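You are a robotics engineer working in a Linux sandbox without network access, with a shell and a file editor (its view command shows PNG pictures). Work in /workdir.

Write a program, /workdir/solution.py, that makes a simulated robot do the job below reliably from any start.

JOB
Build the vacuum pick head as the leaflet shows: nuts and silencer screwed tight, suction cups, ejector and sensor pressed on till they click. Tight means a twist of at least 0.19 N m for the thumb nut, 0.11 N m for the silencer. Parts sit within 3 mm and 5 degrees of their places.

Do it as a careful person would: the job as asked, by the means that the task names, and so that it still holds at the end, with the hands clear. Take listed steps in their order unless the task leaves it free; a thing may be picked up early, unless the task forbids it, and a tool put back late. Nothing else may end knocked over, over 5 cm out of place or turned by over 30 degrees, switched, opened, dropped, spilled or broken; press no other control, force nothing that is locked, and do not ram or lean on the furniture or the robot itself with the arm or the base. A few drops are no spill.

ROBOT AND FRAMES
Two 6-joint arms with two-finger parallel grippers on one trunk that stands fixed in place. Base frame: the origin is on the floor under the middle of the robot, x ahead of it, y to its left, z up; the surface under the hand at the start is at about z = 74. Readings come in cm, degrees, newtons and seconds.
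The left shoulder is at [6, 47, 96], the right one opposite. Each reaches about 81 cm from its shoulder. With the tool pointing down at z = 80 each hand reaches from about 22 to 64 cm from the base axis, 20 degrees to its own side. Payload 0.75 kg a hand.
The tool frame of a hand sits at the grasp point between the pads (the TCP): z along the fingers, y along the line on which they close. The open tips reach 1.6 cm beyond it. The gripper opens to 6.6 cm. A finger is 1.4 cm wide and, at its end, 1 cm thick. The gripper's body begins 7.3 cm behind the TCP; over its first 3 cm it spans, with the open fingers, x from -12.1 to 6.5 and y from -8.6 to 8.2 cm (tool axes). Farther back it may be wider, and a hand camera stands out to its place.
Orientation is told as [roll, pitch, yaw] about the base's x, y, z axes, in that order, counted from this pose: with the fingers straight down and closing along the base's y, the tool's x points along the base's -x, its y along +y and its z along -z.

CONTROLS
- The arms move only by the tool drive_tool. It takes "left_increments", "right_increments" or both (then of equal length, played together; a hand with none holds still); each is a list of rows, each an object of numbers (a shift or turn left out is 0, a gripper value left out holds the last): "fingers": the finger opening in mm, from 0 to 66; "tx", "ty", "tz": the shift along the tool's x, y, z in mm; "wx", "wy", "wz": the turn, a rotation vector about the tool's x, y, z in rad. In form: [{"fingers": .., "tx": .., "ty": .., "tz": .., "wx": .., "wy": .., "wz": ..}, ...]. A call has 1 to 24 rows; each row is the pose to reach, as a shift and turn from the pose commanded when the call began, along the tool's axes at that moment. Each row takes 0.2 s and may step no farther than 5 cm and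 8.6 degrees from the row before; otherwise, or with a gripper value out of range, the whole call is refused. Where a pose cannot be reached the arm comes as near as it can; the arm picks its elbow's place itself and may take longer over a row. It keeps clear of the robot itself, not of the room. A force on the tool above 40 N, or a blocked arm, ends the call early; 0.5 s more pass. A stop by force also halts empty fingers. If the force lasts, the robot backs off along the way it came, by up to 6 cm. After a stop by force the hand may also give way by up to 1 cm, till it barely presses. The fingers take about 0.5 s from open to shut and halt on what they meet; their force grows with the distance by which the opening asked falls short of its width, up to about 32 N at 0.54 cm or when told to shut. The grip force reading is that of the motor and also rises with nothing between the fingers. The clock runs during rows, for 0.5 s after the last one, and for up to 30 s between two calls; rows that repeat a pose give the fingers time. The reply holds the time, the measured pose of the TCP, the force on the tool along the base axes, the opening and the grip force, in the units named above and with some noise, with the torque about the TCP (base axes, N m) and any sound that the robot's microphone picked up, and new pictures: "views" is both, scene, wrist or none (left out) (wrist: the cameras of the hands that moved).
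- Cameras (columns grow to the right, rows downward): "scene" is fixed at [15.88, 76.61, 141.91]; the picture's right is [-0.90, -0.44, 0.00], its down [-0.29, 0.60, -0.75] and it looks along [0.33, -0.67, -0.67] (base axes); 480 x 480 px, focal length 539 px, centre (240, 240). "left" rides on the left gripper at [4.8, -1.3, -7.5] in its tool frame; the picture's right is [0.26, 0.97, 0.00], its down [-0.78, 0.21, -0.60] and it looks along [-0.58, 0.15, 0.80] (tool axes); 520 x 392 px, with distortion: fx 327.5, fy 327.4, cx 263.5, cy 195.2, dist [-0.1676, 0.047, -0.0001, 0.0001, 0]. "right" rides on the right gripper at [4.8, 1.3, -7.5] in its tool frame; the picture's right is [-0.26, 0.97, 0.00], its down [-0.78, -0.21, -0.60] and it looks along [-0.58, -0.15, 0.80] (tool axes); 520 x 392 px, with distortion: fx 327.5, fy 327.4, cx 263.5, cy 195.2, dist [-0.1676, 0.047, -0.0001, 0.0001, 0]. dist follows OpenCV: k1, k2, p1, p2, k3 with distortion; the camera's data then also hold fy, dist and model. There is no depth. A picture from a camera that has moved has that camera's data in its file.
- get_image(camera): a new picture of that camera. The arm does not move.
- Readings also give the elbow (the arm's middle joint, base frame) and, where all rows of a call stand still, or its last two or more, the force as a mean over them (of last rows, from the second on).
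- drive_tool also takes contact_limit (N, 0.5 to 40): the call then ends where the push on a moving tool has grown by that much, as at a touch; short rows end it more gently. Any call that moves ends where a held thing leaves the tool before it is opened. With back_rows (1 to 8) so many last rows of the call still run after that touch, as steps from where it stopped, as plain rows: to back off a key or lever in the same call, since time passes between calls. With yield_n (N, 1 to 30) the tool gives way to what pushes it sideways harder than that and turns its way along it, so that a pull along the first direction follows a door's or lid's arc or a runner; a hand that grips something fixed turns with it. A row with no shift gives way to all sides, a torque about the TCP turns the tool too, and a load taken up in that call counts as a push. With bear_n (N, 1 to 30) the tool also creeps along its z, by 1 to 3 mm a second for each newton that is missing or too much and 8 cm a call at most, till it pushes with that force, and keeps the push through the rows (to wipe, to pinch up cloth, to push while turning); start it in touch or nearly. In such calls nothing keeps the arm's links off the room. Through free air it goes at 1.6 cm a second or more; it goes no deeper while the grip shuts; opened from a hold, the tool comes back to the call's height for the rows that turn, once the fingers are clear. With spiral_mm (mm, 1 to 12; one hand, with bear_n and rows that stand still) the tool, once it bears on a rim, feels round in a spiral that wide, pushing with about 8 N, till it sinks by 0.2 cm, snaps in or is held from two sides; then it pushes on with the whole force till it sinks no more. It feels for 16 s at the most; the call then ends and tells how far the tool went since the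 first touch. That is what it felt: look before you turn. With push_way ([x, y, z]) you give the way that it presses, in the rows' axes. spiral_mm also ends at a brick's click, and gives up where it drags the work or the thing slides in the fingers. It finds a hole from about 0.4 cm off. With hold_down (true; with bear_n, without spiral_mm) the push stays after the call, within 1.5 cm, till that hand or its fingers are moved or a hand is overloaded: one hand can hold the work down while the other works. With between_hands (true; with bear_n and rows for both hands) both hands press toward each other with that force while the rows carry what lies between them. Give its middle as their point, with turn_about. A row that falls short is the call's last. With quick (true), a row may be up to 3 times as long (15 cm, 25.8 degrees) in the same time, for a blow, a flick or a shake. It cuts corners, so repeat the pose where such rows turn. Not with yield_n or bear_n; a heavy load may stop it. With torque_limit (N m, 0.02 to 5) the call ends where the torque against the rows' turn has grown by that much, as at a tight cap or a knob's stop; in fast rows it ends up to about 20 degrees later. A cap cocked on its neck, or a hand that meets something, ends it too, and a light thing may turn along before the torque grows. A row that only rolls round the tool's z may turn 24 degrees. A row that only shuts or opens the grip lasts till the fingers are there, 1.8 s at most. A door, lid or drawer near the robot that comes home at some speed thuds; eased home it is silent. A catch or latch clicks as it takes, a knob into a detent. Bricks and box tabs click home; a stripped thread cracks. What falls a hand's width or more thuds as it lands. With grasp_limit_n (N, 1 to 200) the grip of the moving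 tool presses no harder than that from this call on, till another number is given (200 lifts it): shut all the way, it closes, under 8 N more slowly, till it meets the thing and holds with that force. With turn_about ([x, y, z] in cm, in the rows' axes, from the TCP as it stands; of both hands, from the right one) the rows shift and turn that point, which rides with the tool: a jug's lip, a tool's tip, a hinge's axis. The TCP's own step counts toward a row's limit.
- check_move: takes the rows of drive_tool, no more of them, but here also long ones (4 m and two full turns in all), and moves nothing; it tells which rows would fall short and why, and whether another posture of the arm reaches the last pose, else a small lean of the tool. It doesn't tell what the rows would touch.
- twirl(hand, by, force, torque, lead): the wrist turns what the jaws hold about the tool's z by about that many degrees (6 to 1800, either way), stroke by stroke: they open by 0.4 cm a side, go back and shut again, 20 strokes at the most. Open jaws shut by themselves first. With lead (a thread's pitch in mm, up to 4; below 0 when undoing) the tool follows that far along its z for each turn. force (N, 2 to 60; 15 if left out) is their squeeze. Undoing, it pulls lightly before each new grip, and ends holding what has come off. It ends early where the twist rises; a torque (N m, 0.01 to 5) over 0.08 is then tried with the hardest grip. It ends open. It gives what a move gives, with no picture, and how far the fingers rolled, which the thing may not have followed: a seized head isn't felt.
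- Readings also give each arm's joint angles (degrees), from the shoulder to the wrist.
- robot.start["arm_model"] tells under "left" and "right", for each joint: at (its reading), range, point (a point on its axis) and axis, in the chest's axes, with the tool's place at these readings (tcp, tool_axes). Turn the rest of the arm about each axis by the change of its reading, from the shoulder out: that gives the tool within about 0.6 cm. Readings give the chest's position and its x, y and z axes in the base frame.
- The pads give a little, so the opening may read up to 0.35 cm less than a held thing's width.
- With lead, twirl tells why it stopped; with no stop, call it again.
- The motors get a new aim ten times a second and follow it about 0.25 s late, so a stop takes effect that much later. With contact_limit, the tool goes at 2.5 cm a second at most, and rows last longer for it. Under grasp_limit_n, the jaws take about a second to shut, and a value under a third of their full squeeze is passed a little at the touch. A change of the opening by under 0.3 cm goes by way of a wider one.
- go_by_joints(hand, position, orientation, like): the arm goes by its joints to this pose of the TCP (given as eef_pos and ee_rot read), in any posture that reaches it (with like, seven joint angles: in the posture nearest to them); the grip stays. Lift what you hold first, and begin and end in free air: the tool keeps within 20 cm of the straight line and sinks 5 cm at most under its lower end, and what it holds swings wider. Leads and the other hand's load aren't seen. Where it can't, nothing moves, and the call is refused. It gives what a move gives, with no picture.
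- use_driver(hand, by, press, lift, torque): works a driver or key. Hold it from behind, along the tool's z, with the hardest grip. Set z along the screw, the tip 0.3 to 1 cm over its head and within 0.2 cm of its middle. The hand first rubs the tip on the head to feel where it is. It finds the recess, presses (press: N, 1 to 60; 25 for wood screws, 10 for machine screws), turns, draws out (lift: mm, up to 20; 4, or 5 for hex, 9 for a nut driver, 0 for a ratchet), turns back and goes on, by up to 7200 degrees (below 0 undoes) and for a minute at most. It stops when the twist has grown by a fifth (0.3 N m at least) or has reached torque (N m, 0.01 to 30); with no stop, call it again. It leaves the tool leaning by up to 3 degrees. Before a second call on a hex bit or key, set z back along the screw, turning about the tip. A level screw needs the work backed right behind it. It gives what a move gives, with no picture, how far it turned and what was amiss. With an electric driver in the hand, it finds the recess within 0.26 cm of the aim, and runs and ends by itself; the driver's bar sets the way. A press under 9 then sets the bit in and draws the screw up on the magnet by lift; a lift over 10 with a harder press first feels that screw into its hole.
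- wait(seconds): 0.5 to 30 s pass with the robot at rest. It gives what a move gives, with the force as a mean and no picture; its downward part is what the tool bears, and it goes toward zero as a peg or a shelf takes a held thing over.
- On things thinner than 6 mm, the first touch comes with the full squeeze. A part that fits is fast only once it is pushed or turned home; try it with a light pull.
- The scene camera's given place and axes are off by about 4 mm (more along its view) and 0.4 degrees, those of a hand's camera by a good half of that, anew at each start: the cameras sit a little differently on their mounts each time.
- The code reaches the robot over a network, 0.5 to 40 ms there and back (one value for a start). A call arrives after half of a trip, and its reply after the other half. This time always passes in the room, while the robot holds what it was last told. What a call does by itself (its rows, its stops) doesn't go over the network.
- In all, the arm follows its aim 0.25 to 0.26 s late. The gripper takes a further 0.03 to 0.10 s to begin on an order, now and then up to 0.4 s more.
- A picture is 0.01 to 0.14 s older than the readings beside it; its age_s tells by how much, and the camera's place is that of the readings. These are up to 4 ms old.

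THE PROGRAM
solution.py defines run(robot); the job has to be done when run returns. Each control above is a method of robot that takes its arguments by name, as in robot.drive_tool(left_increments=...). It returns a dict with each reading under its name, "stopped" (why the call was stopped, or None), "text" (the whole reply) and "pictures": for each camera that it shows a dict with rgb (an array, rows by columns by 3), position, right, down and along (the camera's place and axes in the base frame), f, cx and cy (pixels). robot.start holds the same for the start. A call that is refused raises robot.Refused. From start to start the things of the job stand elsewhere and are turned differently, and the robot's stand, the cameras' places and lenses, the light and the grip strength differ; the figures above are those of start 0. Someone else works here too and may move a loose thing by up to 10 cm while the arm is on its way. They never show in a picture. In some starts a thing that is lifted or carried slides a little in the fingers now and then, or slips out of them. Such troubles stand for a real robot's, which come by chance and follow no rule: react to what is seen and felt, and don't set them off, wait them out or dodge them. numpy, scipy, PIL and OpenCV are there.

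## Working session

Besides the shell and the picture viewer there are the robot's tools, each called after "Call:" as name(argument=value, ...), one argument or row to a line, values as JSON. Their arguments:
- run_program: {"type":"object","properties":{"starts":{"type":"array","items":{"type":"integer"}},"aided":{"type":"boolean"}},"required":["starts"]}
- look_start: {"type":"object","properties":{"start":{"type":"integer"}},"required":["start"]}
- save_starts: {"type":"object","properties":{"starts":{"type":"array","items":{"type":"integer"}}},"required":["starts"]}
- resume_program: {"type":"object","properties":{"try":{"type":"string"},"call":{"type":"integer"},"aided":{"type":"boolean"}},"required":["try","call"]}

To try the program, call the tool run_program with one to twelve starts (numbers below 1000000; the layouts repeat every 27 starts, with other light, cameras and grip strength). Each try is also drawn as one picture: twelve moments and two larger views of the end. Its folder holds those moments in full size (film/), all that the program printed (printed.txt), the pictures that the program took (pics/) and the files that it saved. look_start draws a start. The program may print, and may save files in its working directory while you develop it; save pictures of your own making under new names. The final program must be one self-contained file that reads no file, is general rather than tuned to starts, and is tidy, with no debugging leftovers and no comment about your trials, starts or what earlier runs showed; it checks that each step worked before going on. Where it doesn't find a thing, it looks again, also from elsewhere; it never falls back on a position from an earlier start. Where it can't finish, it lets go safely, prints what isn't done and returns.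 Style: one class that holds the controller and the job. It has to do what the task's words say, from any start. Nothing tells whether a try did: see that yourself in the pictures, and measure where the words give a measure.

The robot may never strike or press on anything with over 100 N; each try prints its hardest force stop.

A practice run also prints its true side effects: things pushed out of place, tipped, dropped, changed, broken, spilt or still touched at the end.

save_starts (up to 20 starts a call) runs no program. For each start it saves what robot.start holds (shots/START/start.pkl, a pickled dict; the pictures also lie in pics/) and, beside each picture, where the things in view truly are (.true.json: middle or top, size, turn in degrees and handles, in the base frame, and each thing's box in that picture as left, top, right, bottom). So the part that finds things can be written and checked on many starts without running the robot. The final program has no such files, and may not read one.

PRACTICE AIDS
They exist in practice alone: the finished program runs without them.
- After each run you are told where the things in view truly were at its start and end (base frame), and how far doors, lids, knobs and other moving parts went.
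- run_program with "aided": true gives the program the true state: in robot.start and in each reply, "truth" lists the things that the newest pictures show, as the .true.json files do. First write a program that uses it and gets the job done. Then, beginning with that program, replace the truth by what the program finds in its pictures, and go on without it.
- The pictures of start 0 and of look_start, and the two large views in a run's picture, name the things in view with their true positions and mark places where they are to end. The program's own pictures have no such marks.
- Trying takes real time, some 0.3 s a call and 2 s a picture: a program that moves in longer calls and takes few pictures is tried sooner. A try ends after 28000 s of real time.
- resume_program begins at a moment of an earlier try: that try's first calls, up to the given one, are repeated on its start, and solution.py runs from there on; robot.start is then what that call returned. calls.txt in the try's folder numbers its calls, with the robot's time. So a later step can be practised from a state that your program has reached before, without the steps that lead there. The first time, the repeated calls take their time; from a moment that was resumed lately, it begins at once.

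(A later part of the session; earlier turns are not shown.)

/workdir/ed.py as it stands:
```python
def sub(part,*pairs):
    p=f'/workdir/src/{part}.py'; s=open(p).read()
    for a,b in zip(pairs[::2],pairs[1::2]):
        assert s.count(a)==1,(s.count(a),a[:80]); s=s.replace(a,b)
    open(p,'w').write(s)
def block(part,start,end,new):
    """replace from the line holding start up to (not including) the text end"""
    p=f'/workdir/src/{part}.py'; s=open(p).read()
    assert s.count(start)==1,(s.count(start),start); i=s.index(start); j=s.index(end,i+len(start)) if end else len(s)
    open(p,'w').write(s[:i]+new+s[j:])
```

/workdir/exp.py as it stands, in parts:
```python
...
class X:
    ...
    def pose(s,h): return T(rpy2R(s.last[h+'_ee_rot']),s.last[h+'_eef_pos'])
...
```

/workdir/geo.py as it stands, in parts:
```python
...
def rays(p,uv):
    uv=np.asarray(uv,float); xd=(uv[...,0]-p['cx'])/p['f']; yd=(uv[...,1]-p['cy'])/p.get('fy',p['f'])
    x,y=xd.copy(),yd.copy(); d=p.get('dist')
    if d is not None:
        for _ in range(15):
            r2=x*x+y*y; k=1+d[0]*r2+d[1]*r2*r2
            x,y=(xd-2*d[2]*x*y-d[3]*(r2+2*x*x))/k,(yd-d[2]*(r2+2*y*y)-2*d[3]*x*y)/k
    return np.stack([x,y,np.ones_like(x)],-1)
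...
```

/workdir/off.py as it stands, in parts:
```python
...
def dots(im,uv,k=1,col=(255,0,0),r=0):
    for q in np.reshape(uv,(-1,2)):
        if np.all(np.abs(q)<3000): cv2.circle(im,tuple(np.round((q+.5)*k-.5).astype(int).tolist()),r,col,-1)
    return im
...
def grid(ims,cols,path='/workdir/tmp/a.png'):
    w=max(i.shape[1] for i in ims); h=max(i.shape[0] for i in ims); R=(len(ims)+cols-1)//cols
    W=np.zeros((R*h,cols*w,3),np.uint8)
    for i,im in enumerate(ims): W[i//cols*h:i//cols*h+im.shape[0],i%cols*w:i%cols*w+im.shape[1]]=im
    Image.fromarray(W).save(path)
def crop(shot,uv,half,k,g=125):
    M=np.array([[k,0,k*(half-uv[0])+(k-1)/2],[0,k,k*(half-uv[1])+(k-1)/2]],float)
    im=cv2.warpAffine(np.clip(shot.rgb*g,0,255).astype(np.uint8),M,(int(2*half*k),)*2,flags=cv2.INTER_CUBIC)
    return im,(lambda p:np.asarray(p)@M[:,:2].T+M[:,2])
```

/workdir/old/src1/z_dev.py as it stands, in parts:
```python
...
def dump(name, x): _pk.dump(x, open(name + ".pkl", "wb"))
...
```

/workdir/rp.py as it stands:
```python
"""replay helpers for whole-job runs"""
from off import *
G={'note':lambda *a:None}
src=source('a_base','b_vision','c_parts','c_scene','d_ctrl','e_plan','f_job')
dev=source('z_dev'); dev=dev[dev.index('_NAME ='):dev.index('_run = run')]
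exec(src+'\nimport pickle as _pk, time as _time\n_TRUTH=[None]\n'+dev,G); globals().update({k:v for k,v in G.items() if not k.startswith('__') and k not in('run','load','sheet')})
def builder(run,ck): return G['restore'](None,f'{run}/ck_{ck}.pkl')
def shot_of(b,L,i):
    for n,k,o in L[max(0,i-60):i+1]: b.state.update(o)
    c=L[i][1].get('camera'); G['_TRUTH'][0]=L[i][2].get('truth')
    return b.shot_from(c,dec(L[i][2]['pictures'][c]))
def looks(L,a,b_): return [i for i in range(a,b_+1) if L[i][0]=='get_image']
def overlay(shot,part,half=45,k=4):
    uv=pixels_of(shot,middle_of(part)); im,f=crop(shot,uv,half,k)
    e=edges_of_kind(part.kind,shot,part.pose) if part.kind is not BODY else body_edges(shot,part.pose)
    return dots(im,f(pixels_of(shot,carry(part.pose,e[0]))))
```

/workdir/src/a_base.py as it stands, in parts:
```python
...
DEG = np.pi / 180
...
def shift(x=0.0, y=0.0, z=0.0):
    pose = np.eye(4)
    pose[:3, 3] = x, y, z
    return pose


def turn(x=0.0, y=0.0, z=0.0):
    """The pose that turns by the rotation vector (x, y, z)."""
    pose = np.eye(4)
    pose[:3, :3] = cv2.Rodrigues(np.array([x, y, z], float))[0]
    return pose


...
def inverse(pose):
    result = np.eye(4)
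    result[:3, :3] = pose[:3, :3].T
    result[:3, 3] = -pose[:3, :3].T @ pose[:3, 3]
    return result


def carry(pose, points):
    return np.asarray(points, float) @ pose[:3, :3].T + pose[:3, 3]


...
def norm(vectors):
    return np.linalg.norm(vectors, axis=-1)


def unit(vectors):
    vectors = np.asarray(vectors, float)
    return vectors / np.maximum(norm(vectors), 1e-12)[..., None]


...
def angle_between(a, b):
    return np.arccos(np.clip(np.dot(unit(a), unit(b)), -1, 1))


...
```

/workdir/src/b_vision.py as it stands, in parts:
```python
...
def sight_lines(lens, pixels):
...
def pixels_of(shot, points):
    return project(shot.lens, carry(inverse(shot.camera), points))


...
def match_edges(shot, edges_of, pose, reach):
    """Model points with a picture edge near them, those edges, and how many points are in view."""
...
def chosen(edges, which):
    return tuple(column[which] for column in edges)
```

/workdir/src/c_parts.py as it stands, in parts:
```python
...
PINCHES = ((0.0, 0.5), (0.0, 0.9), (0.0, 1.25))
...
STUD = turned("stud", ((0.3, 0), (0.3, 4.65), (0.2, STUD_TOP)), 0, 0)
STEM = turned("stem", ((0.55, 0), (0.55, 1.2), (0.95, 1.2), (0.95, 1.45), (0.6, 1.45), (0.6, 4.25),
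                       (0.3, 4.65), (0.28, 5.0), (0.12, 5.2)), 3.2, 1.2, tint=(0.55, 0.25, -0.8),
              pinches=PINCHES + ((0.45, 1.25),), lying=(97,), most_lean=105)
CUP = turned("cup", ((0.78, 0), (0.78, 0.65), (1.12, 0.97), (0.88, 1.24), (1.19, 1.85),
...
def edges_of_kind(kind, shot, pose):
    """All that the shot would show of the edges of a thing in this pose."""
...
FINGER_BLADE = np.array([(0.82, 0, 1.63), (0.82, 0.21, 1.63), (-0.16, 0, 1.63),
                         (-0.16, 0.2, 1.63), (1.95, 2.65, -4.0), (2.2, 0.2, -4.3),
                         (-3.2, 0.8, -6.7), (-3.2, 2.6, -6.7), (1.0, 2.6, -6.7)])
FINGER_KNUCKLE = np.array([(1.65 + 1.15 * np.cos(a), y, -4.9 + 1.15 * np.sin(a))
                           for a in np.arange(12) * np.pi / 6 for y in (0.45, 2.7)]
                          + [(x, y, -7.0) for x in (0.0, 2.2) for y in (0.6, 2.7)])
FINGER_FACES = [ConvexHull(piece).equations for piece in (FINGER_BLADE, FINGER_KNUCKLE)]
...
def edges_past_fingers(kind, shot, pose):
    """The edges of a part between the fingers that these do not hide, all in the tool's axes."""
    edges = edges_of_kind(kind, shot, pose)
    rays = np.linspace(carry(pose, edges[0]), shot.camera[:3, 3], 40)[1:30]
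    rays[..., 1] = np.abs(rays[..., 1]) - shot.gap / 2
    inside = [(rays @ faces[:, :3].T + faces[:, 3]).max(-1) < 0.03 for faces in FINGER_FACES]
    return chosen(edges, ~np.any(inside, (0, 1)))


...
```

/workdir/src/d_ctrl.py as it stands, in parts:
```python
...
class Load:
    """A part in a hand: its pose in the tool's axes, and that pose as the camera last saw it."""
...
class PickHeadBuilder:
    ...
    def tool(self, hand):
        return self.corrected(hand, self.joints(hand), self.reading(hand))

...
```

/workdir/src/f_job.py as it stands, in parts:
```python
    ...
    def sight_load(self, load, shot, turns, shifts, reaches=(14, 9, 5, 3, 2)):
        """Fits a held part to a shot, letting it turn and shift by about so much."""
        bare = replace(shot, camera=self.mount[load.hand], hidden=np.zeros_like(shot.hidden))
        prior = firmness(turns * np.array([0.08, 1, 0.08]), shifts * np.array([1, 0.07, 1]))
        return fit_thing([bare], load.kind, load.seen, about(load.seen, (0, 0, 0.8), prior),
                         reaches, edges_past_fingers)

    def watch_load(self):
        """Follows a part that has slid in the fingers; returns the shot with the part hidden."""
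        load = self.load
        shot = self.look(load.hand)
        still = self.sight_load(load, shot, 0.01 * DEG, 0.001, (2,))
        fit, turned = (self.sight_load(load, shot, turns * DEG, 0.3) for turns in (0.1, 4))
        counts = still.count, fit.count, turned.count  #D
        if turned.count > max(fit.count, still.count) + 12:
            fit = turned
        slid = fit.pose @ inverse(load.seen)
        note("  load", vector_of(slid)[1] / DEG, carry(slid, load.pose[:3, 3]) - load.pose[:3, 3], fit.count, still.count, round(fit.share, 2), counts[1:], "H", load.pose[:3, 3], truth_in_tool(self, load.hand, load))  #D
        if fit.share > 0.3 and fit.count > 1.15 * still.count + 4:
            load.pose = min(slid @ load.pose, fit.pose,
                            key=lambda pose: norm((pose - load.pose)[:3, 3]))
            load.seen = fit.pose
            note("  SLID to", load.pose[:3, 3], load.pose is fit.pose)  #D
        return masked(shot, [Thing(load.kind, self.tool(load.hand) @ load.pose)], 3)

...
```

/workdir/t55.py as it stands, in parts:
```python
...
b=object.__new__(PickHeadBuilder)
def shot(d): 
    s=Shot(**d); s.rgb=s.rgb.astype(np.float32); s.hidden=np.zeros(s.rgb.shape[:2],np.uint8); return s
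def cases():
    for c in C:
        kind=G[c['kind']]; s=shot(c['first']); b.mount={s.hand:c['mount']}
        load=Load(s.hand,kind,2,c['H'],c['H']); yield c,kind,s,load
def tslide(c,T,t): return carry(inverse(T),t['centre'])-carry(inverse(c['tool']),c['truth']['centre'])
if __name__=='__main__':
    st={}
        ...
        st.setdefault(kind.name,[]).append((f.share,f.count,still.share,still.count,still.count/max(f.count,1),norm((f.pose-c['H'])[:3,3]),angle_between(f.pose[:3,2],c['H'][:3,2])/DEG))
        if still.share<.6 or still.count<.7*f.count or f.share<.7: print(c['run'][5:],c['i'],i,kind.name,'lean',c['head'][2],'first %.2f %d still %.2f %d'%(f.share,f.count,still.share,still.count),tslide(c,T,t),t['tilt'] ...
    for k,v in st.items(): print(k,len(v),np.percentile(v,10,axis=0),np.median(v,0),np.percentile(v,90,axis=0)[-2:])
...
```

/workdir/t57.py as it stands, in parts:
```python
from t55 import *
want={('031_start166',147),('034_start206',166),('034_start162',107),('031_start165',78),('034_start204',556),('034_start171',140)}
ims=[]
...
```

View /workdir/tmp/a.png

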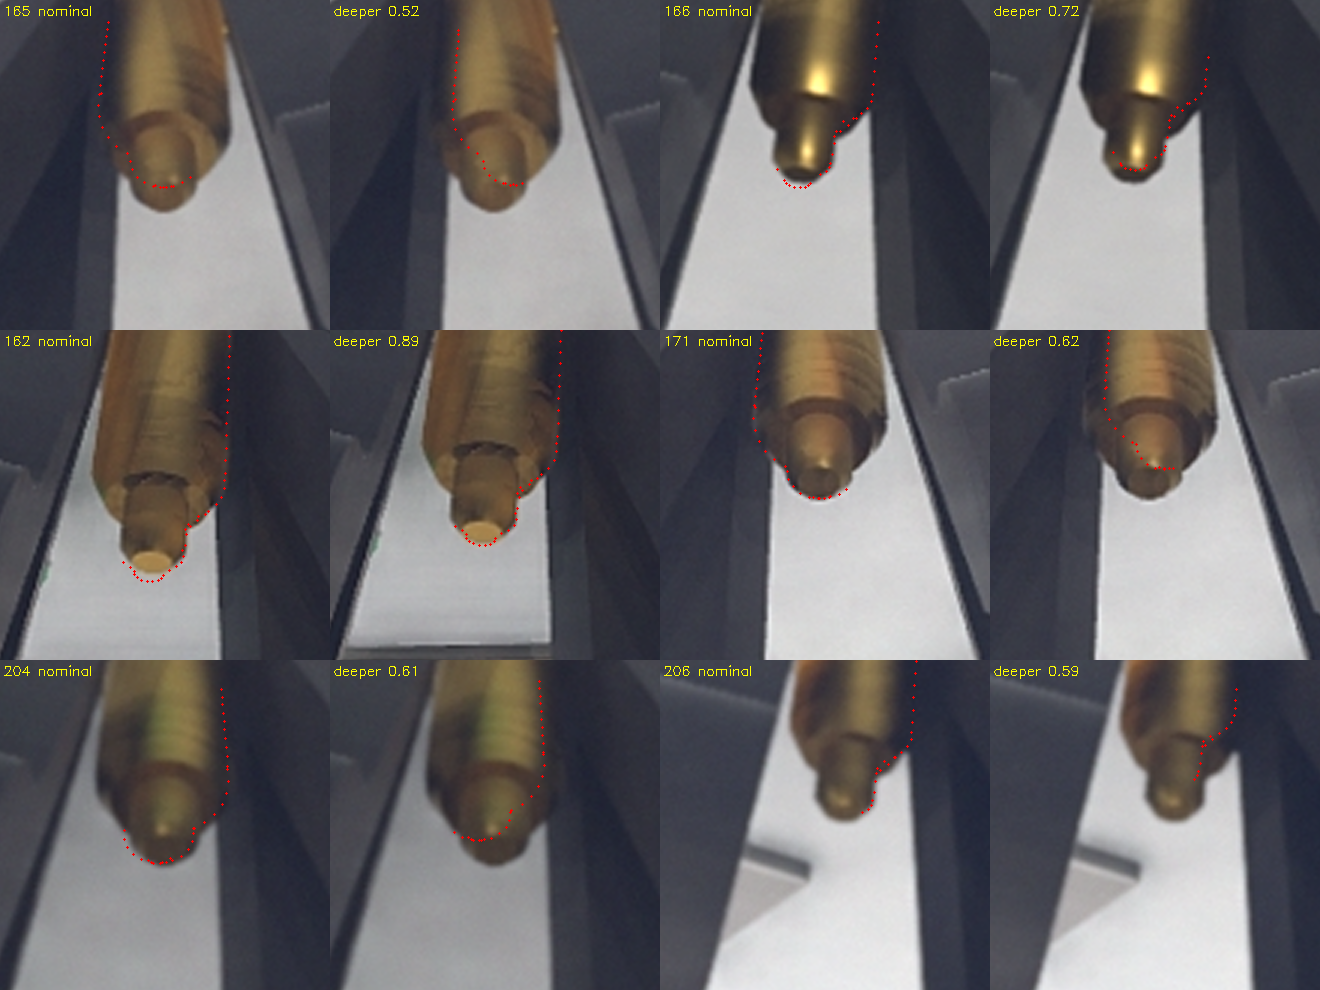

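```bash
cd /workdir && cat > t58.py <<'E'
from t55 import *
want=[('031_start166',147),('034_start206',166),('034_start162',107),('031_start165',78),('034_start204',556),('034_start171',140)]
ims=[]
def ov(s,kind,P,label,uv=(262,165),half=85,k=2.6):
    bare=replace(s,camera=b.mount[s.hand])
    im,f=crop(bare,np.array(uv),half,k,g=220); e=edges_of_kind(kind,bare,P)
    dots(im,f(pixels_of(bare,carry(P,e[0]))),r=1,col=(0,0,255))
    e=edges_past_fingers(kind,bare,P); dots(im,f(pixels_of(bare,carry(P,e[0]))),r=1)
    pts,found,n,_=match_edges(bare,partial(edges_past_fingers,kind),P,2); dots(im,f(found),r=1,col=(0,255,0))
    cv2.putText(im,label,(3,15),0,.45,(255,255,0),1); return im
if __name__=='__main__':
  for c,kind,s,load in cases():
    if (c['run'][5:],c['i']) not in want: continue
    f=b.sight_load(load,s,2*DEG,.3)
    ims+=[ov(s,kind,f.pose,c['run'][-3:]+' %.2f %d %s'%(f.share,f.count,(f.pose-c['H'])[:3,3]))]
  grid(ims,3)
E
python3 t58.py
```

```text
(no output)
```

View /workdir/tmp/a.png

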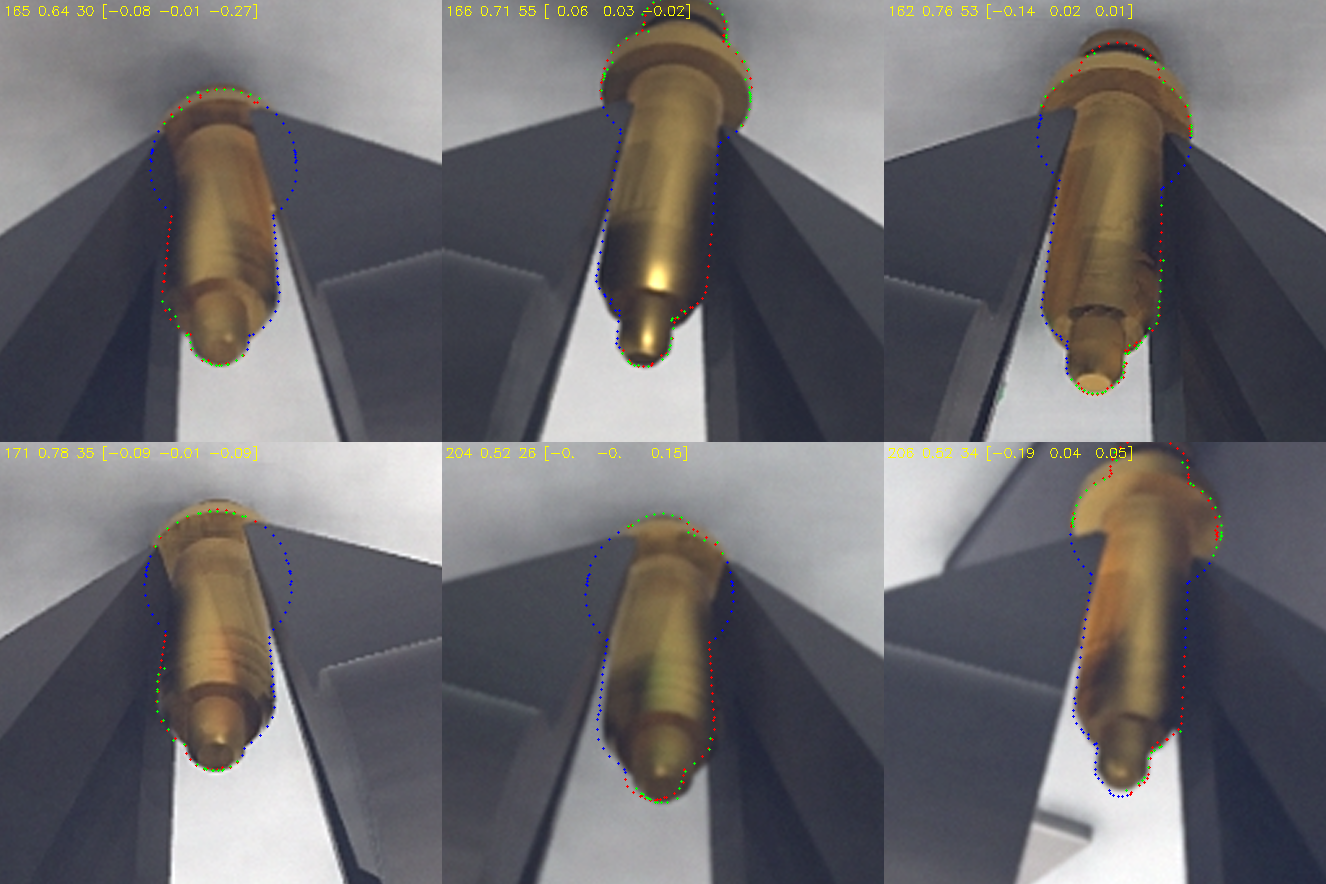

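```bash
cd /workdir && cat > t59.py <<'E'
from t55 import *
pts={('031_start166',147):[(185,105),(150,235),(125,330),(98,440)],('034_start171',140):[(243,75),(275,190),(310,310),(345,430)],('034_start162',107):[(190,110),(155,240),(130,335),(103,440)],('034_start206',166):[(215,95),(180,240),(155,340),(130,440)]}
for c,kind,s,load in cases():
    k=(c['run'][5:],c['i'])
    if k not in pts: continue
    uv=np.array(pts[k])/2.6-85+(262,165); M=b.mount[s.hand]; rays=sight_lines(s.lens,uv)@M[:3,:3].T; eye=M[:3,3]
    for dep in (0,.2):
        y=np.sign(eye[1])*(s.gap/2+dep); print(k,s.gap,dep,(eye+rays*((y-eye[1])/rays[:,1:2]))[:,[0,2]].round(2).tolist())
E
python3 t59.py
```

```text
('031_start166', 147) 1.04 0 [[0.36, 2.61], [-1.94, 3.0], [-4.08, 3.33], [-6.84, 3.41]]
('031_start166', 147) 1.04 0.2 [[1.65, -0.37], [0.01, -0.09], [-1.5, 0.15], [-3.47, 0.2]]
('034_start162', 107) 1.08 0 [[0.56, 2.19], [-1.55, 2.42], [-3.46, 2.61], [-6.07, 2.83]]
('034_start162', 107) 1.08 0.2 [[1.75, -0.51], [0.22, -0.34], [-1.15, -0.21], [-3.04, -0.05]]
('034_start171', 140) 1.04 0 [[0.53, 2.63], [-1.38, 2.88], [-4.3, 3.73], [-8.89, 5.21]]
('034_start171', 140) 1.04 0.2 [[1.59, -0.06], [0.18, 0.13], [-1.98, 0.76], [-5.38, 1.85]]
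('034_start206', 166) 1.06 0 [[0.44, 2.41], [-1.43, 1.8], [-2.94, 1.49], [-4.69, 1.17]]
('034_start206', 166) 1.06 0.2 [[1.26, 0.43], [-0.24, -0.06], [-1.46, -0.31], [-2.87, -0.57]]
```

```bash
cd /workdir && python3 - <<'E'
from ed import *
sub('c_parts','(2.2, 0.2, -4.3)','(2.2, 0.6, -4.3)')
sub('c_parts','for y in (0.45, 2.7)]','for y in (0.7, 2.7)]')
sub('c_parts','for x in (0.0, 2.2) for y in (0.6, 2.7)])','for x in (0.0, 2.2) for y in (0.85, 2.7)])')
E
python3 t58.py; python3 t55.py | tail -8
```

```text
stem 107 [ 0.62 42.    0.43 29.    0.61  0.05  0.26] [ 0.72 65.    0.61 52.    0.84  0.1   0.72] [0.29 2.48]
strip 23 [ 0.67 97.2   0.6  93.4   0.9   0.02  0.09] [  1.   140.     0.99 136.     0.99   0.04   0.18] [0.42 0.42]
nut 62 [ 0.85 73.3   0.92 79.    0.96  0.04  0.39] [ 0.96 86.    0.97 87.    1.01  0.06  1.14] [0.13 1.72]
silencer 22 [  0.89 121.1    0.82 114.2    0.91   0.02   0.24] [  0.92 129.     0.96 134.     1.02   0.07   0.34] [0.14 1.02]
ejector 15 [ 0.81 45.6   0.76 47.    0.9   0.04  0.19] [ 0.89 61.    0.87 59.    0.97  0.13  1.12] [0.31 6.56]
sensor 14 [ 0.43 53.4   0.48 59.1   0.95  0.03  0.14] [  0.86 113.5    0.85 114.     1.     0.06   0.5 ] [0.31 5.72]
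cup 54 [ 0.91 60.    0.9  59.3   0.94  0.03  0.23] [ 0.97 65.    0.96 64.5   0.99  0.06  0.44] [0.11 1.43]
0.02285027503967285
```

View /workdir/tmp/a.png

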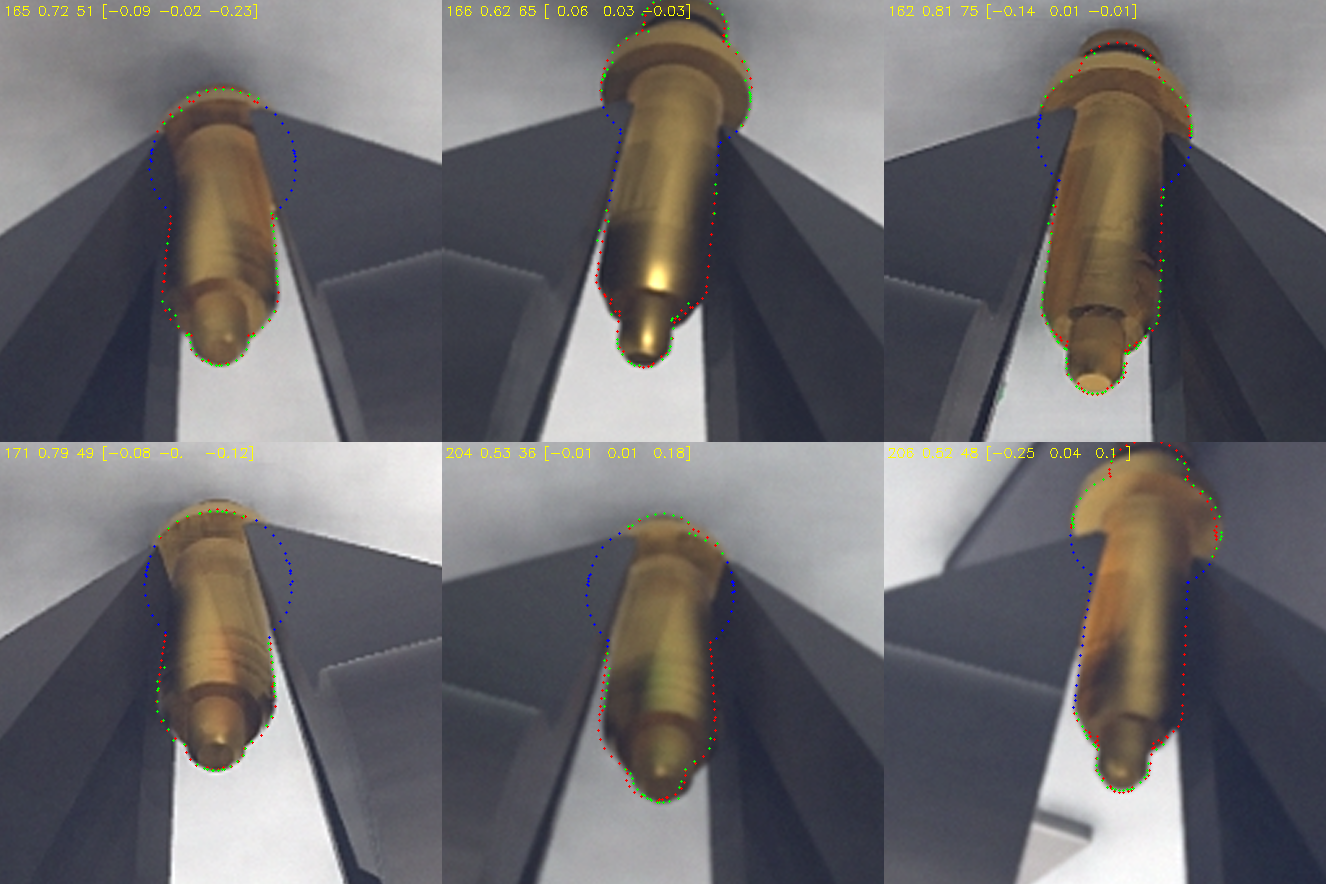

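```bash
cd /workdir && cat > t60.py <<'E'
from t55 import *
S=[(c,s) for c,kind,s,load in cases() if kind is STEM and c['head'][2] in('0','8','15','23','30','38')][::2]
print(len(S))
def score(prof,tint):
    kind=replace(STEM,profile=prof,tint=tint); out=[]
    for c,s in S:
        b.mount={s.hand:c['mount']}; f=b.sight_load(Load(s.hand,kind,2,c['H'],c['H']),s,2*DEG,.3,(9,5,3,2)); out.append((f.share,f.count,norm((f.pose-c['H'])[:3,3]),angle_between(f.pose[:3,2],c['H'][:3,2])/DEG))
    return np.mean(out,0)
base=STEM.profile[:5]
print('old',score(STEM.profile,STEM.tint),score(STEM.profile,(0,0,0)))
p=np.array([4.35,.5,4.6,.28,5.05,.17,5.2])
def prof(p): return base+((.6,p[0]),(p[1],p[2]),(p[3],p[2]),(p[3],p[4]),(p[5],p[6]))
best=score(prof(p),(0,0,0)); print(best)
for step in (.08,.04):
    for i in range(6):
        for d in (step,-step):
            q=p.copy(); q[i]+=d*(.5 if i in(1,3,5) else 1); r=score(prof(q),(0,0,0))
            if r[0]>best[0]+.002: p,best=q,r; print(p,best); break
print(score(prof(p),STEM.tint))
E
time python3 t60.py
```

```text
50
old [ 0.73 65.86  0.11  0.83] [ 0.85 75.74  0.1   0.94]
[ 0.87 81.6   0.08  0.94]
[4.35 0.46 4.6  0.28 5.05 0.17 5.2 ] [ 0.89 83.44  0.08  0.97]
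[ 0.78 74.04  0.07  0.94]
real	0m37.879s
user	0m35.329s
sys	0m2.535s
```

```bash
cd /workdir && python3 - <<'E'
from ed import *
sub('c_parts','''(0.6, 1.45), (0.6, 4.25),
                       (0.3, 4.65), (0.28, 5.0), (0.12, 5.2)), 3.2, 1.2, tint=(0.55, 0.25, -0.8),
              pinches=PINCHES + ((0.45, 1.25),), lying=(97,), most_lean=105)''','''(0.6, 1.45), (0.6, 4.35),
                       (0.46, 4.6), (0.28, 4.6), (0.28, 5.05), (0.17, 5.2)), 3.2, 1.2,
              tint=(0.55, 0.25, -0.8), pinches=PINCHES + ((0.45, 1.25),), lying=(97,),
              most_lean=105)''')
E
cat > t56.py <<'E'
from t55 import *
mode=sys.argv[1]
if mode=='any':
    _e=G['edges_past_fingers']
    def e2(*a): p,t,s=_e(*a); return p,t,0*s
    G['edges_past_fingers']=e2
def track(load,shot,T,ways=(0,.5,1,1.5,2,-.5,-1)):
    down=unit(-T[2,:3]*(1,0,1))
    still=b.sight_load(load,shot,.01*DEG,.001,(2,))
    fits=[b.sight_load(replace(load,seen=shift(*w*down)@load.seen),shot,.1*DEG,.3,R) for w in ways]
    return still,fits,down
R=(14,9,5,3,2)
rows=[]
for c,kind,s,load in cases():
    f=b.sight_load(load,s,2*DEG,.3); load.seen=f.pose
    if f.share<.45: continue
    for j,(i,s2,T,t) in enumerate(c['later'][:1]):
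        still,fits,down=track(load,shot(s2),T)
        rows.append((c['run'][5:],i,j,kind.name,c['head'][2],(f.share,f.count),(still.share,still.count),[(x.share,x.count,(x.pose-load.seen)[:3,3]@down,(x.pose-load.seen)[:3,3]@np.cross((0,1,0),down)) for x in fits],tslide(c,T,t)@down))
pickle.dump(rows,open(f'tmp/rows_{mode}.pkl','wb'))
for r in rows:
    best=max(r[7],key=lambda x:x[0]*x[1])
    if np.hypot(*best[2:])>.3 or abs(r[8])>.5: print(*r[:5],'first %.2f %d'%r[5],'still %.2f %d'%r[6],'near %.2f %d %.2f %.2f'%r[7][0],'best %.2f %d %.2f %.2f'%best,'true %.2f'%r[8])
print(len(rows))
E
python3 t56.py any > tmp/o1 & python3 t56.py tint > tmp/o2; wait; cat tmp/o1; echo; cat tmp/o2
```

```text
031_start165 144 0 stem 23 first 0.85 89 still 0.79 83 near 0.86 92 -0.15 0.36 best 0.86 92 -0.15 0.36 true -0.14
031_start166 150 0 stem 23 first 0.79 79 still 0.81 81 near 0.83 84 -0.01 0.03 best 0.85 90 -0.16 0.40 true -0.23
031_start168 166 0 stem 23 first 0.77 79 still 0.84 85 near 0.89 95 -0.17 0.37 best 0.89 95 -0.17 0.37 true 0.02
031_start169 95 0 stem 23 first 0.84 87 still 0.80 82 near 0.83 86 0.00 0.03 best 0.87 92 -0.14 0.36 true -0.06
031_start184 115 0 stem 8 first 0.85 71 still 0.80 68 near 0.85 73 -0.20 0.26 best 0.85 73 -0.20 0.26 true 0.06
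031_start187 335 0 strip 0 first 0.64 93 still 0.66 95 near 0.66 95 -0.00 -0.00 best 0.99 142 -0.04 -0.79 true -0.02
031_start187 740 0 ejector 0 first 0.94 68 still 0.96 68 near 0.81 56 -0.29 0.20 best 0.87 61 -0.26 0.18 true -0.13
034_start162 80 0 stem 0 first 0.85 64 still 0.76 58 near 0.84 67 -0.27 0.23 best 0.84 67 -0.27 0.23 true -0.08
034_start165 144 0 stem 23 first 0.84 89 still 0.81 85 near 0.88 93 -0.15 0.34 best 0.88 93 -0.15 0.34 true -0.07
034_start165 171 0 stem 15 first 0.83 78 still 0.82 78 near 0.82 77 -0.01 0.02 best 0.85 81 -0.16 0.30 true -0.12
034_start169 94 0 stem 23 first 0.83 83 still 0.84 84 near 0.87 87 0.01 0.01 best 0.88 91 -0.13 0.34 true -0.12
034_start169 152 0 stem 30 first 0.79 85 still 0.79 85 near 0.78 83 0.01 -0.01 best 0.79 89 -0.03 0.33 true -0.28
034_start171 505 0 stem 52 first 0.84 59 still 0.82 56 near 0.84 59 -0.23 -0.19 best 0.86 59 -0.24 -0.20 true 0.63
034_start172 97 0 stem 0 first 0.85 64 still 0.90 69 near 0.63 45 0.69 -0.34 best 0.70 48 0.83 -0.45 true -0.01
034_start172 126 0 stem 0 first 0.85 64 still 0.76 57 near 0.67 50 0.23 -0.01 best 0.72 53 0.49 -0.10 true -0.05
034_start184 146 0 stem 8 first 0.87 69 still 0.82 65 near 0.87 71 -0.18 0.24 best 0.87 71 -0.18 0.24 true -0.02
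034_start202 166 0 stem 30 first 0.92 107 still 0.36 42 near 0.43 51 -0.25 0.46 best 0.90 106 1.52 0.08 true 1.72
034_start202 257 0 stem 30 first 0.83 98 still 0.34 40 near 0.49 59 -0.33 0.47 best 0.89 105 0.74 -0.03 true 0.91
034_start202 349 0 stem 45 first 0.81 42 still 0.66 35 near 0.84 43 0.54 0.23 best 0.84 43 0.54 0.23 true -0.02
034_start202 483 0 strip 0 first 1.00 141 still 0.40 57 near 1.00 138 0.36 0.01 best 1.00 138 0.36 0.01 true 0.54
034_start204 178 0 stem 0 first 0.76 53 still 0.76 54 near 0.81 55 -0.20 0.15 best 0.85 67 -0.93 0.52 true -0.12
034_start206 110 0 stem 8 first 0.81 60 still 0.74 56 near 0.83 64 -0.21 0.24 best 0.83 64 -0.21 0.24 true 0.11
034_start206 169 0 stem 23 first 0.74 66 still 0.75 67 near 0.72 67 0.00 0.03 best 0.82 80 -0.15 0.37 true -0.01
034_start206 614 0 sensor 45 first 0.82 79 still 0.80 78 near 0.87 84 -0.03 0.08 best 0.87 84 -0.03 0.08 true -0.75
034_start206 792 0 sensor 0 first 0.49 70 still 0.39 56 near 0.41 58 0.07 0.01 best 0.44 62 -0.95 0.02 true -0.06
034_start207 745 0 ejector 45 first 0.91 48 still 0.98 52 near 0.96 51 -0.17 -0.04 best 0.96 51 -0.17 -0.04 true 0.84
034_start212 119 0 stem 0 first 0.72 54 still 0.71 54 near 0.90 74 -0.56 0.30 best 0.90 74 -0.56 0.30 true -0.03
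296

031_start165 144 0 stem 23 first 0.72 74 still 0.61 64 near 0.79 84 -0.15 0.34 best 0.79 84 -0.15 0.34 true -0.14
031_start187 335 0 strip 0 first 0.61 89 still 0.59 86 near 0.99 143 -0.04 -0.57 best 0.99 143 -0.04 -0.57 true -0.02
034_start162 110 0 stem 15 first 0.80 76 still 0.58 56 near 0.73 72 -0.18 0.29 best 0.73 72 -0.18 0.29 true 0.00
034_start165 144 0 stem 23 first 0.73 77 still 0.61 65 near 0.80 85 -0.13 0.32 best 0.80 85 -0.13 0.32 true -0.07
034_start171 409 0 stem 95 first 0.50 69 still 0.61 83 near 0.82 115 -0.39 0.17 best 0.82 115 -0.39 0.17 true 0.00
034_start171 505 0 stem 52 first 0.89 66 still 0.72 53 near 0.64 48 -0.02 -0.01 best 0.67 50 -0.03 -0.01 true 0.63
034_start172 126 0 stem 0 first 0.64 47 still 0.61 45 near 0.58 43 0.03 -0.02 best 0.65 48 -0.49 0.16 true -0.05
034_start172 157 0 stem 0 first 0.84 64 still 0.45 34 near 0.45 34 0.07 -0.04 best 0.47 34 1.87 -0.79 true 0.09
034_start202 166 0 stem 30 first 0.78 90 still 0.16 18 near 0.26 30 -0.21 -0.01 best 0.80 94 1.53 0.08 true 1.72
034_start202 257 0 stem 30 first 0.71 83 still 0.19 22 near 0.31 37 -0.10 0.26 best 0.73 87 0.72 0.01 true 0.91
034_start202 349 0 stem 45 first 0.81 44 still 0.69 38 near 0.89 48 0.35 0.14 best 0.95 52 0.35 0.13 true -0.02
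034_start202 483 0 strip 0 first 1.00 141 still 0.35 49 near 0.99 137 0.36 0.01 best 0.99 137 0.36 0.01 true 0.54
034_start204 92 0 stem 0 first 0.78 59 still 0.45 34 near 0.41 29 0.62 -0.32 best 0.61 41 0.80 -0.42 true -0.07
034_start204 425 0 stem 0 first 0.59 45 still 0.31 24 near 0.37 28 0.01 -0.01 best 0.56 39 0.73 -0.43 true 0.04
034_start204 491 0 stem 0 first 0.74 56 still 0.47 36 near 0.48 37 0.07 -0.04 best 0.54 36 0.79 -0.41 true 0.06
034_start204 560 0 stem 0 first 0.68 50 still 0.43 32 near 0.54 41 -0.25 0.21 best 0.54 41 -0.25 0.21 true -0.06
034_start206 614 0 sensor 45 first 0.71 73 still 0.76 78 near 0.68 68 -0.07 0.16 best 0.68 68 -0.07 0.16 true -0.75
034_start207 745 0 ejector 45 first 0.91 48 still 0.94 50 near 0.89 47 -0.16 -0.03 best 0.91 48 -0.16 -0.03 true 0.84
034_start212 119 0 stem 0 first 0.62 45 still 0.66 50 near 0.64 47 -0.12 0.03 best 0.65 53 -0.63 0.32 true -0.03
295
```

```bash
cd /workdir && awk -F'[][]' '$2>=598 && $2<=800' runs/034_start206/notes.txt | grep -a -v -E "survey|  body|inspect|sight" | cut -c1-200 | head -40
```

```text
[602] FETCH sensor right cost 7.0 lean 45/46 grip [ 0.88 -0.    3.18] -> seat
[608]   at grasp [ 0.21  0.05 -0.16] true-est [-0.95 -0.05  0.01] tilt 90/88
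[609]   shut 2.09 2.2
[610]   held sensor 0.8 78
[614]   load -1.7 [ 0.1   0.03 -0.37] 79 61 0.84 (64, 79) H [ 1.47 -0.    3.01] true-est [-0.99  0.02 -0.07] tilt 2/0
[614]   SLID to [1.73 0.04 2.82] True
[622]   peck sensor [-0.01 -0.04  0.27] -0.16 [ 0.01 -0.04 -0.19]  TRUE [-0.    0.15 -0.19] False
[628]   peck sensor [-0.01 -0.01  0.39] -0.13 [ 0.01 -0.21 -0.6 ]  TRUE [-0.13 -0.17 -0.61] True
[635]   pressed 22 0.06 
[638]   load 0.0 [-0.03 -0.02  0.02] 72 68 0.77 (72, 73) H [1.73 0.04 2.82] true-est [-0.98  0.08  0.06] tilt 7/0
[644]   peck sensor [0.03 0.02 0.35] -0.18 [ 0.1   0.02 -0.19]  TRUE [ 0.04  0.17 -0.14] False
[652]   peck sensor [ 0.   -0.05  0.19] -0.16 [-0.02 -0.1  -0.18]  TRUE [-0.2   0.16 -0.13] False
[656]   peck sensor [-0.02  0.07  0.43] -0.21 [-0.17 -0.16 -0.74]  TRUE [-0.14 -0.16 -0.7 ] True
[663]   pressed 22 0.05 
[666]   load -0.0 [-0.03 -0.02  0.02] 75 71 0.81 (75, 77) H [1.73 0.04 2.82] true-est [-0.92  0.05  0.03] tilt 7/0
[675]   peck sensor [-0.06  0.02  0.61] -0.18 [-0.1  -0.29 -0.8 ]  TRUE [-0.11 -0.26 -0.79] True
[682]   pressed 22 0.04 
[683] SETBACK the sensor does not go home 
[685]   load 0.01 [-0.05 -0.02  0.03] 75 71 0.81 (75, 76) H [1.73 0.04 2.82] true-est [-0.98  0.08  0.09] tilt 7/0
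[687]   load -0.05 [-0.02 -0.    0.01] 69 76 0.74 (69, 72) H [1.73 0.04 2.82] true-est [-1.    0.07  0.11] tilt 7/0
[691]   placed [ 0.04 -0.04 -0.06] [ 42. -24.  74.]
[725]   sits sensor [-0.   -0.01  0.02] 0.02 3 true [20.3  1.6  1.6] tilt 0 yaw 224
[727]   sits sensor [ 0.    0.04 -0.24] 0.03 6 true [20.3  1.6  1.6] tilt 0 yaw 224
[729]   sits sensor [ 0.02  0.04 -0.28] 0.05 16 true [20.3  1.6  1.6] tilt 0 yaw 224
[733] FETCH sensor right cost 0.7 lean 0/0 grip [0.  0.  3.2] -> seat
[738]   at grasp [ 0.05 -0.03  0.01] true-est [-0.92 -0.03 -0.17] tilt 0/1
[739]   shut 2.7 2.8
[740]   held sensor 0.89 110
[741] DROP sensor [ 41.78 -23.79  77.51] 0 9 on body [20.38  1.57  6.7 ]
[743] SETBACK the sensor has slipped 
[774]   sits sensor [ 0.   -0.01  0.82] 0.14 20 true [20.3  1.5  1.6] tilt 0 yaw 224
[776]   sits sensor [-0.01  0.02  0.76] 0.09 27 true [20.3  1.5  1.6] tilt 0 yaw 224
[778]   sits sensor [ 0.03 -0.01 -0.28] 0.08 28 true [20.3  1.5  1.6] tilt 0 yaw 224
[782] FETCH sensor right cost 0.7 lean 0/0 grip [0.  0.  3.2] -> seat
[787]   at grasp [ 0.02  0.04 -0.07] true-est [-0.91 -0.04 -0.19] tilt 0/0
[788]   shut 2.68 2.8
[789]   held sensor 0.82 102
[792]   load -0.02 [ 0.01  0.01 -0.02] 101 102 0.81 (101, 101) H [-0.04 -0.    3.27] true-est [-0.87 -0.03 -0.06] tilt 1/0
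[796]   peck sensor [-0.01  0.06  0.34] -0.51 [-0.08 -0.03 -0.51]  TRUE [-0.07 -0.   -0.57] True
[797]   pressed 7 0.02 heard: snap
```

```bash
cd /workdir && python3 - <<'E'
from ed import *
sub('c_parts','''    """The edges of a part between the fingers that these do not hide, all in the tool's axes."""
    edges = edges_of_kind(kind, shot, pose)
    rays = np.linspace(carry(pose, edges[0]), shot.camera[:3, 3], 40)[1:30]
''','''    """The edges of a part between the fingers that these do not hide, all in the tool's axes.

    A stem shows little of its tint there, since brass mirrors the dark fingers.
    """
    points, tangents, steps = edges_of_kind(kind, shot, pose)
    rays = np.linspace(carry(pose, points), shot.camera[:3, 3], 40)[1:30]
''')
sub('c_parts','''    return chosen(edges, ~np.any(inside, (0, 1)))''','''    return chosen((points, tangents, steps * (kind is not STEM)), ~np.any(inside, (0, 1)))''')
E
cat > t61.py <<'E'
from t55 import *
half=int(sys.argv[1])
def track(load,shot,T):
    down=-T[2,:3]*(1,0,1)
    still=b.sight_load(load,shot,.01*DEG,.001,(2,))
    if still.share>.85: return still,still,still
    fits=[b.sight_load(replace(load,seen=shift(*w*down)@load.seen),shot,.1*DEG,.3) for w in (0,.5,1,1.5,2,-.5,-1)]
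    fit=max(fits,key=lambda f:f.share*f.count)
    turned=b.sight_load(replace(load,seen=fit.pose),shot,4*DEG,.3)
    return still,fit,turned
rows=[]
for n,(c,kind,s,load) in enumerate(cases()):
    if n%2!=half: continue
    f=b.sight_load(load,s,2*DEG,.3); P=f.pose
    if f.share<.6: continue
    i,s2,T,t=c['later'][0]; s2=shot(s2); down=-T[2,:3]*(1,0,1); side=np.cross((0,1,0),down)
    if c['run'][5:]=='034_start202' and i in(166,257,483): continue
    pivot=shift(0,0,.8)
    for name,M in (('0',np.eye(4)),('d.25',shift(*-.25*down)),('d.6',shift(*-.6*down)),('d1.3',shift(*-1.3*down)),('s.3',shift(*.3*side)),('r8',pivot@turn(y=8*DEG)@inverse(pivot))):
        load.seen=M@P; r=track(load,s2,T)
        rows.append((c['run'][5:],i,kind.name,name,[(x.share,x.count,(x.pose-P)[:3,3]@down,(x.pose-P)[:3,3]@side,angle_between(x.pose[:3,2],P[:3,2])/DEG) for x in r]))
pickle.dump(rows,open(f'tmp/syn{half}.pkl','wb'))
E
time (python3 t61.py 0 & python3 t61.py 1; wait)
cat > t62.py <<'E'
import pickle,numpy as np
np.set_printoptions(precision=2,suppress=True,linewidth=200)
R=sum((pickle.load(open(f'tmp/syn{h}.pkl','rb')) for h in(0,1)),[])
for ratio,tr in ((.75,1.15),(.82,1.15),(.87,1.15),(.82,1.25),(.82,9)):
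  print('ratio',ratio,tr)
  for kinds in (('stem',),('nut','cup','silencer','ejector','sensor','strip')):
    out=[]
    for name in ('0','d.25','d.6','d1.3','s.3','r8'):
        E=[]
        for r in R:
            if r[3]!=name or r[2] not in kinds: continue
            still,fit,turned=r[4]
            if turned[1]>tr*max(fit[1],still[1]): fit=turned
            x=fit if fit[0]>.6 and still[0]<ratio*fit[0] else still
            E.append((abs(x[2]),abs(x[3]),x[4]))
        E=np.array(E); out.append('%s: %.0f%%/%.0f%%/%.0f%%'%(name,100*(E[:,0]>.35).mean(),100*(E[:,1]>.2).mean(),100*(E[:,2]>3).mean()))
    print('  ',kinds[0],len(E),*out)
E
python3 t62.py
```

```text
ratio 0.75 1.15
   stem 104 0: 0%/0%/0% d.25: 3%/14%/0% d.6: 4%/19%/0% d1.3: 5%/15%/0% s.3: 5%/23%/0% r8: 20%/35%/44%
   nut 187 0: 0%/1%/0% d.25: 0%/1%/1% d.6: 2%/2%/1% d1.3: 1%/1%/1% s.3: 0%/5%/1% r8: 4%/25%/59%
ratio 0.82 1.15
   stem 104 0: 2%/2%/0% d.25: 4%/14%/0% d.6: 3%/19%/1% d1.3: 4%/15%/0% s.3: 5%/23%/0% r8: 20%/33%/44%
   nut 187 0: 0%/1%/1% d.25: 1%/1%/1% d.6: 1%/2%/1% d1.3: 1%/1%/1% s.3: 0%/4%/1% r8: 5%/20%/56%
ratio 0.87 1.15
   stem 104 0: 2%/2%/0% d.25: 4%/14%/0% d.6: 3%/19%/1% d1.3: 4%/15%/0% s.3: 5%/23%/0% r8: 20%/33%/44%
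   nut 187 0: 0%/1%/1% d.25: 1%/1%/1% d.6: 1%/2%/1% d1.3: 1%/1%/1% s.3: 0%/3%/1% r8: 5%/17%/56%
ratio 0.82 1.25
   stem 104 0: 2%/2%/0% d.25: 4%/14%/0% d.6: 4%/19%/0% d1.3: 4%/15%/0% s.3: 5%/23%/0% r8: 29%/36%/68%
   nut 187 0: 0%/1%/0% d.25: 1%/1%/0% d.6: 1%/1%/0% d1.3: 1%/1%/0% s.3: 0%/4%/1% r8: 5%/21%/71%
ratio 0.82 9
   stem 104 0: 2%/2%/0% d.25: 4%/14%/0% d.6: 4%/19%/0% d1.3: 4%/15%/0% s.3: 5%/23%/0% r8: 39%/48%/100%
   nut 187 0: 0%/1%/0% d.25: 1%/1%/0% d.6: 1%/1%/0% d1.3: 1%/1%/0% s.3: 0%/4%/0% r8: 10%/25%/99%
real	3m6.362s
user	5m58.390s
sys	0m4.877s
```

```bash
cd /workdir && python3 - <<'E'
from ed import *
sub('f_job','''        still = self.sight_load(load, shot, 0.01 * DEG, 0.001, (2,))
        fit, turned = (self.sight_load(load, shot, turns * DEG, 0.3) for turns in (0.1, 4))
        counts = still.count, fit.count, turned.count  #D
        if turned.count > max(fit.count, still.count) + 12:
            fit = turned
''','''        still = self.sight_load(load, shot, 0.01 * DEG, 0.001, (2,))
        down = self.tool(load.hand)[2, :3] * (-1, 0, -1)
        fit = max((self.sight_load(replace(load, seen=shift(*way * down) @ load.seen), shot,
                                   0.1 * DEG, 0.3) for way in np.arange(-1, 2.1, 0.5)),
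                  key=lambda fit: fit.share * fit.count)
        turned = self.sight_load(replace(load, seen=fit.pose), shot, 4 * DEG, 0.3)
        counts = still.count, fit.count, turned.count  #D
        if turned.count > 1.15 * max(fit.count, still.count):
            fit = turned
''')
sub('f_job','if fit.share > 0.3 and fit.count > 1.15 * still.count + 4:','if fit.share > max(0.6, still.share / 0.75):')
E
awk -F'[][]' '$2>=60' runs/034_start201/notes.txt | grep -a -E "DROP|SETBACK|SOUND|second|FETCH nut|SHIFT" | cut -c1-200 | head -14; cat runs/034_start201/printed.txt | tail -3; ls runs/034_start201 | head -30
```

```text
[128] DROP stem [53.27 -1.86 84.12] 3 11 on body [ -2.69 -13.53  14.09]
[129] SOUND ['heard: thud']
[130] SETBACK the stem has slipped 
[265] SHIFT strip right cost 4.3 lean 0/30 grip [-4.5   0.    1.75] -> [ 51.6 -56.   74. ] 1.0
[291] SETBACK the strip is not where it was 
[371] FETCH nut right cost 1.6 lean 0/0 grip [0.  0.  2.2] -> seat
[471] FETCH nut right cost 1.5 lean 0/0 grip [0.  0.  2.2] -> seat
[481] DROP nut [ 41.2  -14.63  86.29] 7 14 on body [-2.65  3.65 14.48]
[482] SOUND ['heard: thud']
[483] SETBACK the nut has slipped 
[508] second pass nut nut(32,53,0.4 t43 m0.48) nut(57,-45,-0.1 m0.36) nut(57,54,-0.0 m0.32) nut(61,53,0.1 m0.32)
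[514] SETBACK no nut is to be seen 
[539] second pass nut nut(78,54,-0.1 m0.56) nut(50,54,-0.0 m0.55) nut(47,53,0.6 t51 m0.55) nut(56,54,1.1 t71 m0.51)
[544] second pass nut 
Setback: no nut is to be seen
Stopped: a step took too many tries
Not done: nut, silencer, ejector, sensor, cup, cup, cup, cup
calls.txt
ck_0.pkl
ck_1.pkl
ck_2.pkl
ck_3.pkl
ck_4.pkl
ck_5.pkl
ck_cal.pkl
film
film.png
log.pk
notes.txt
pics
printed.txt
solution.py
```

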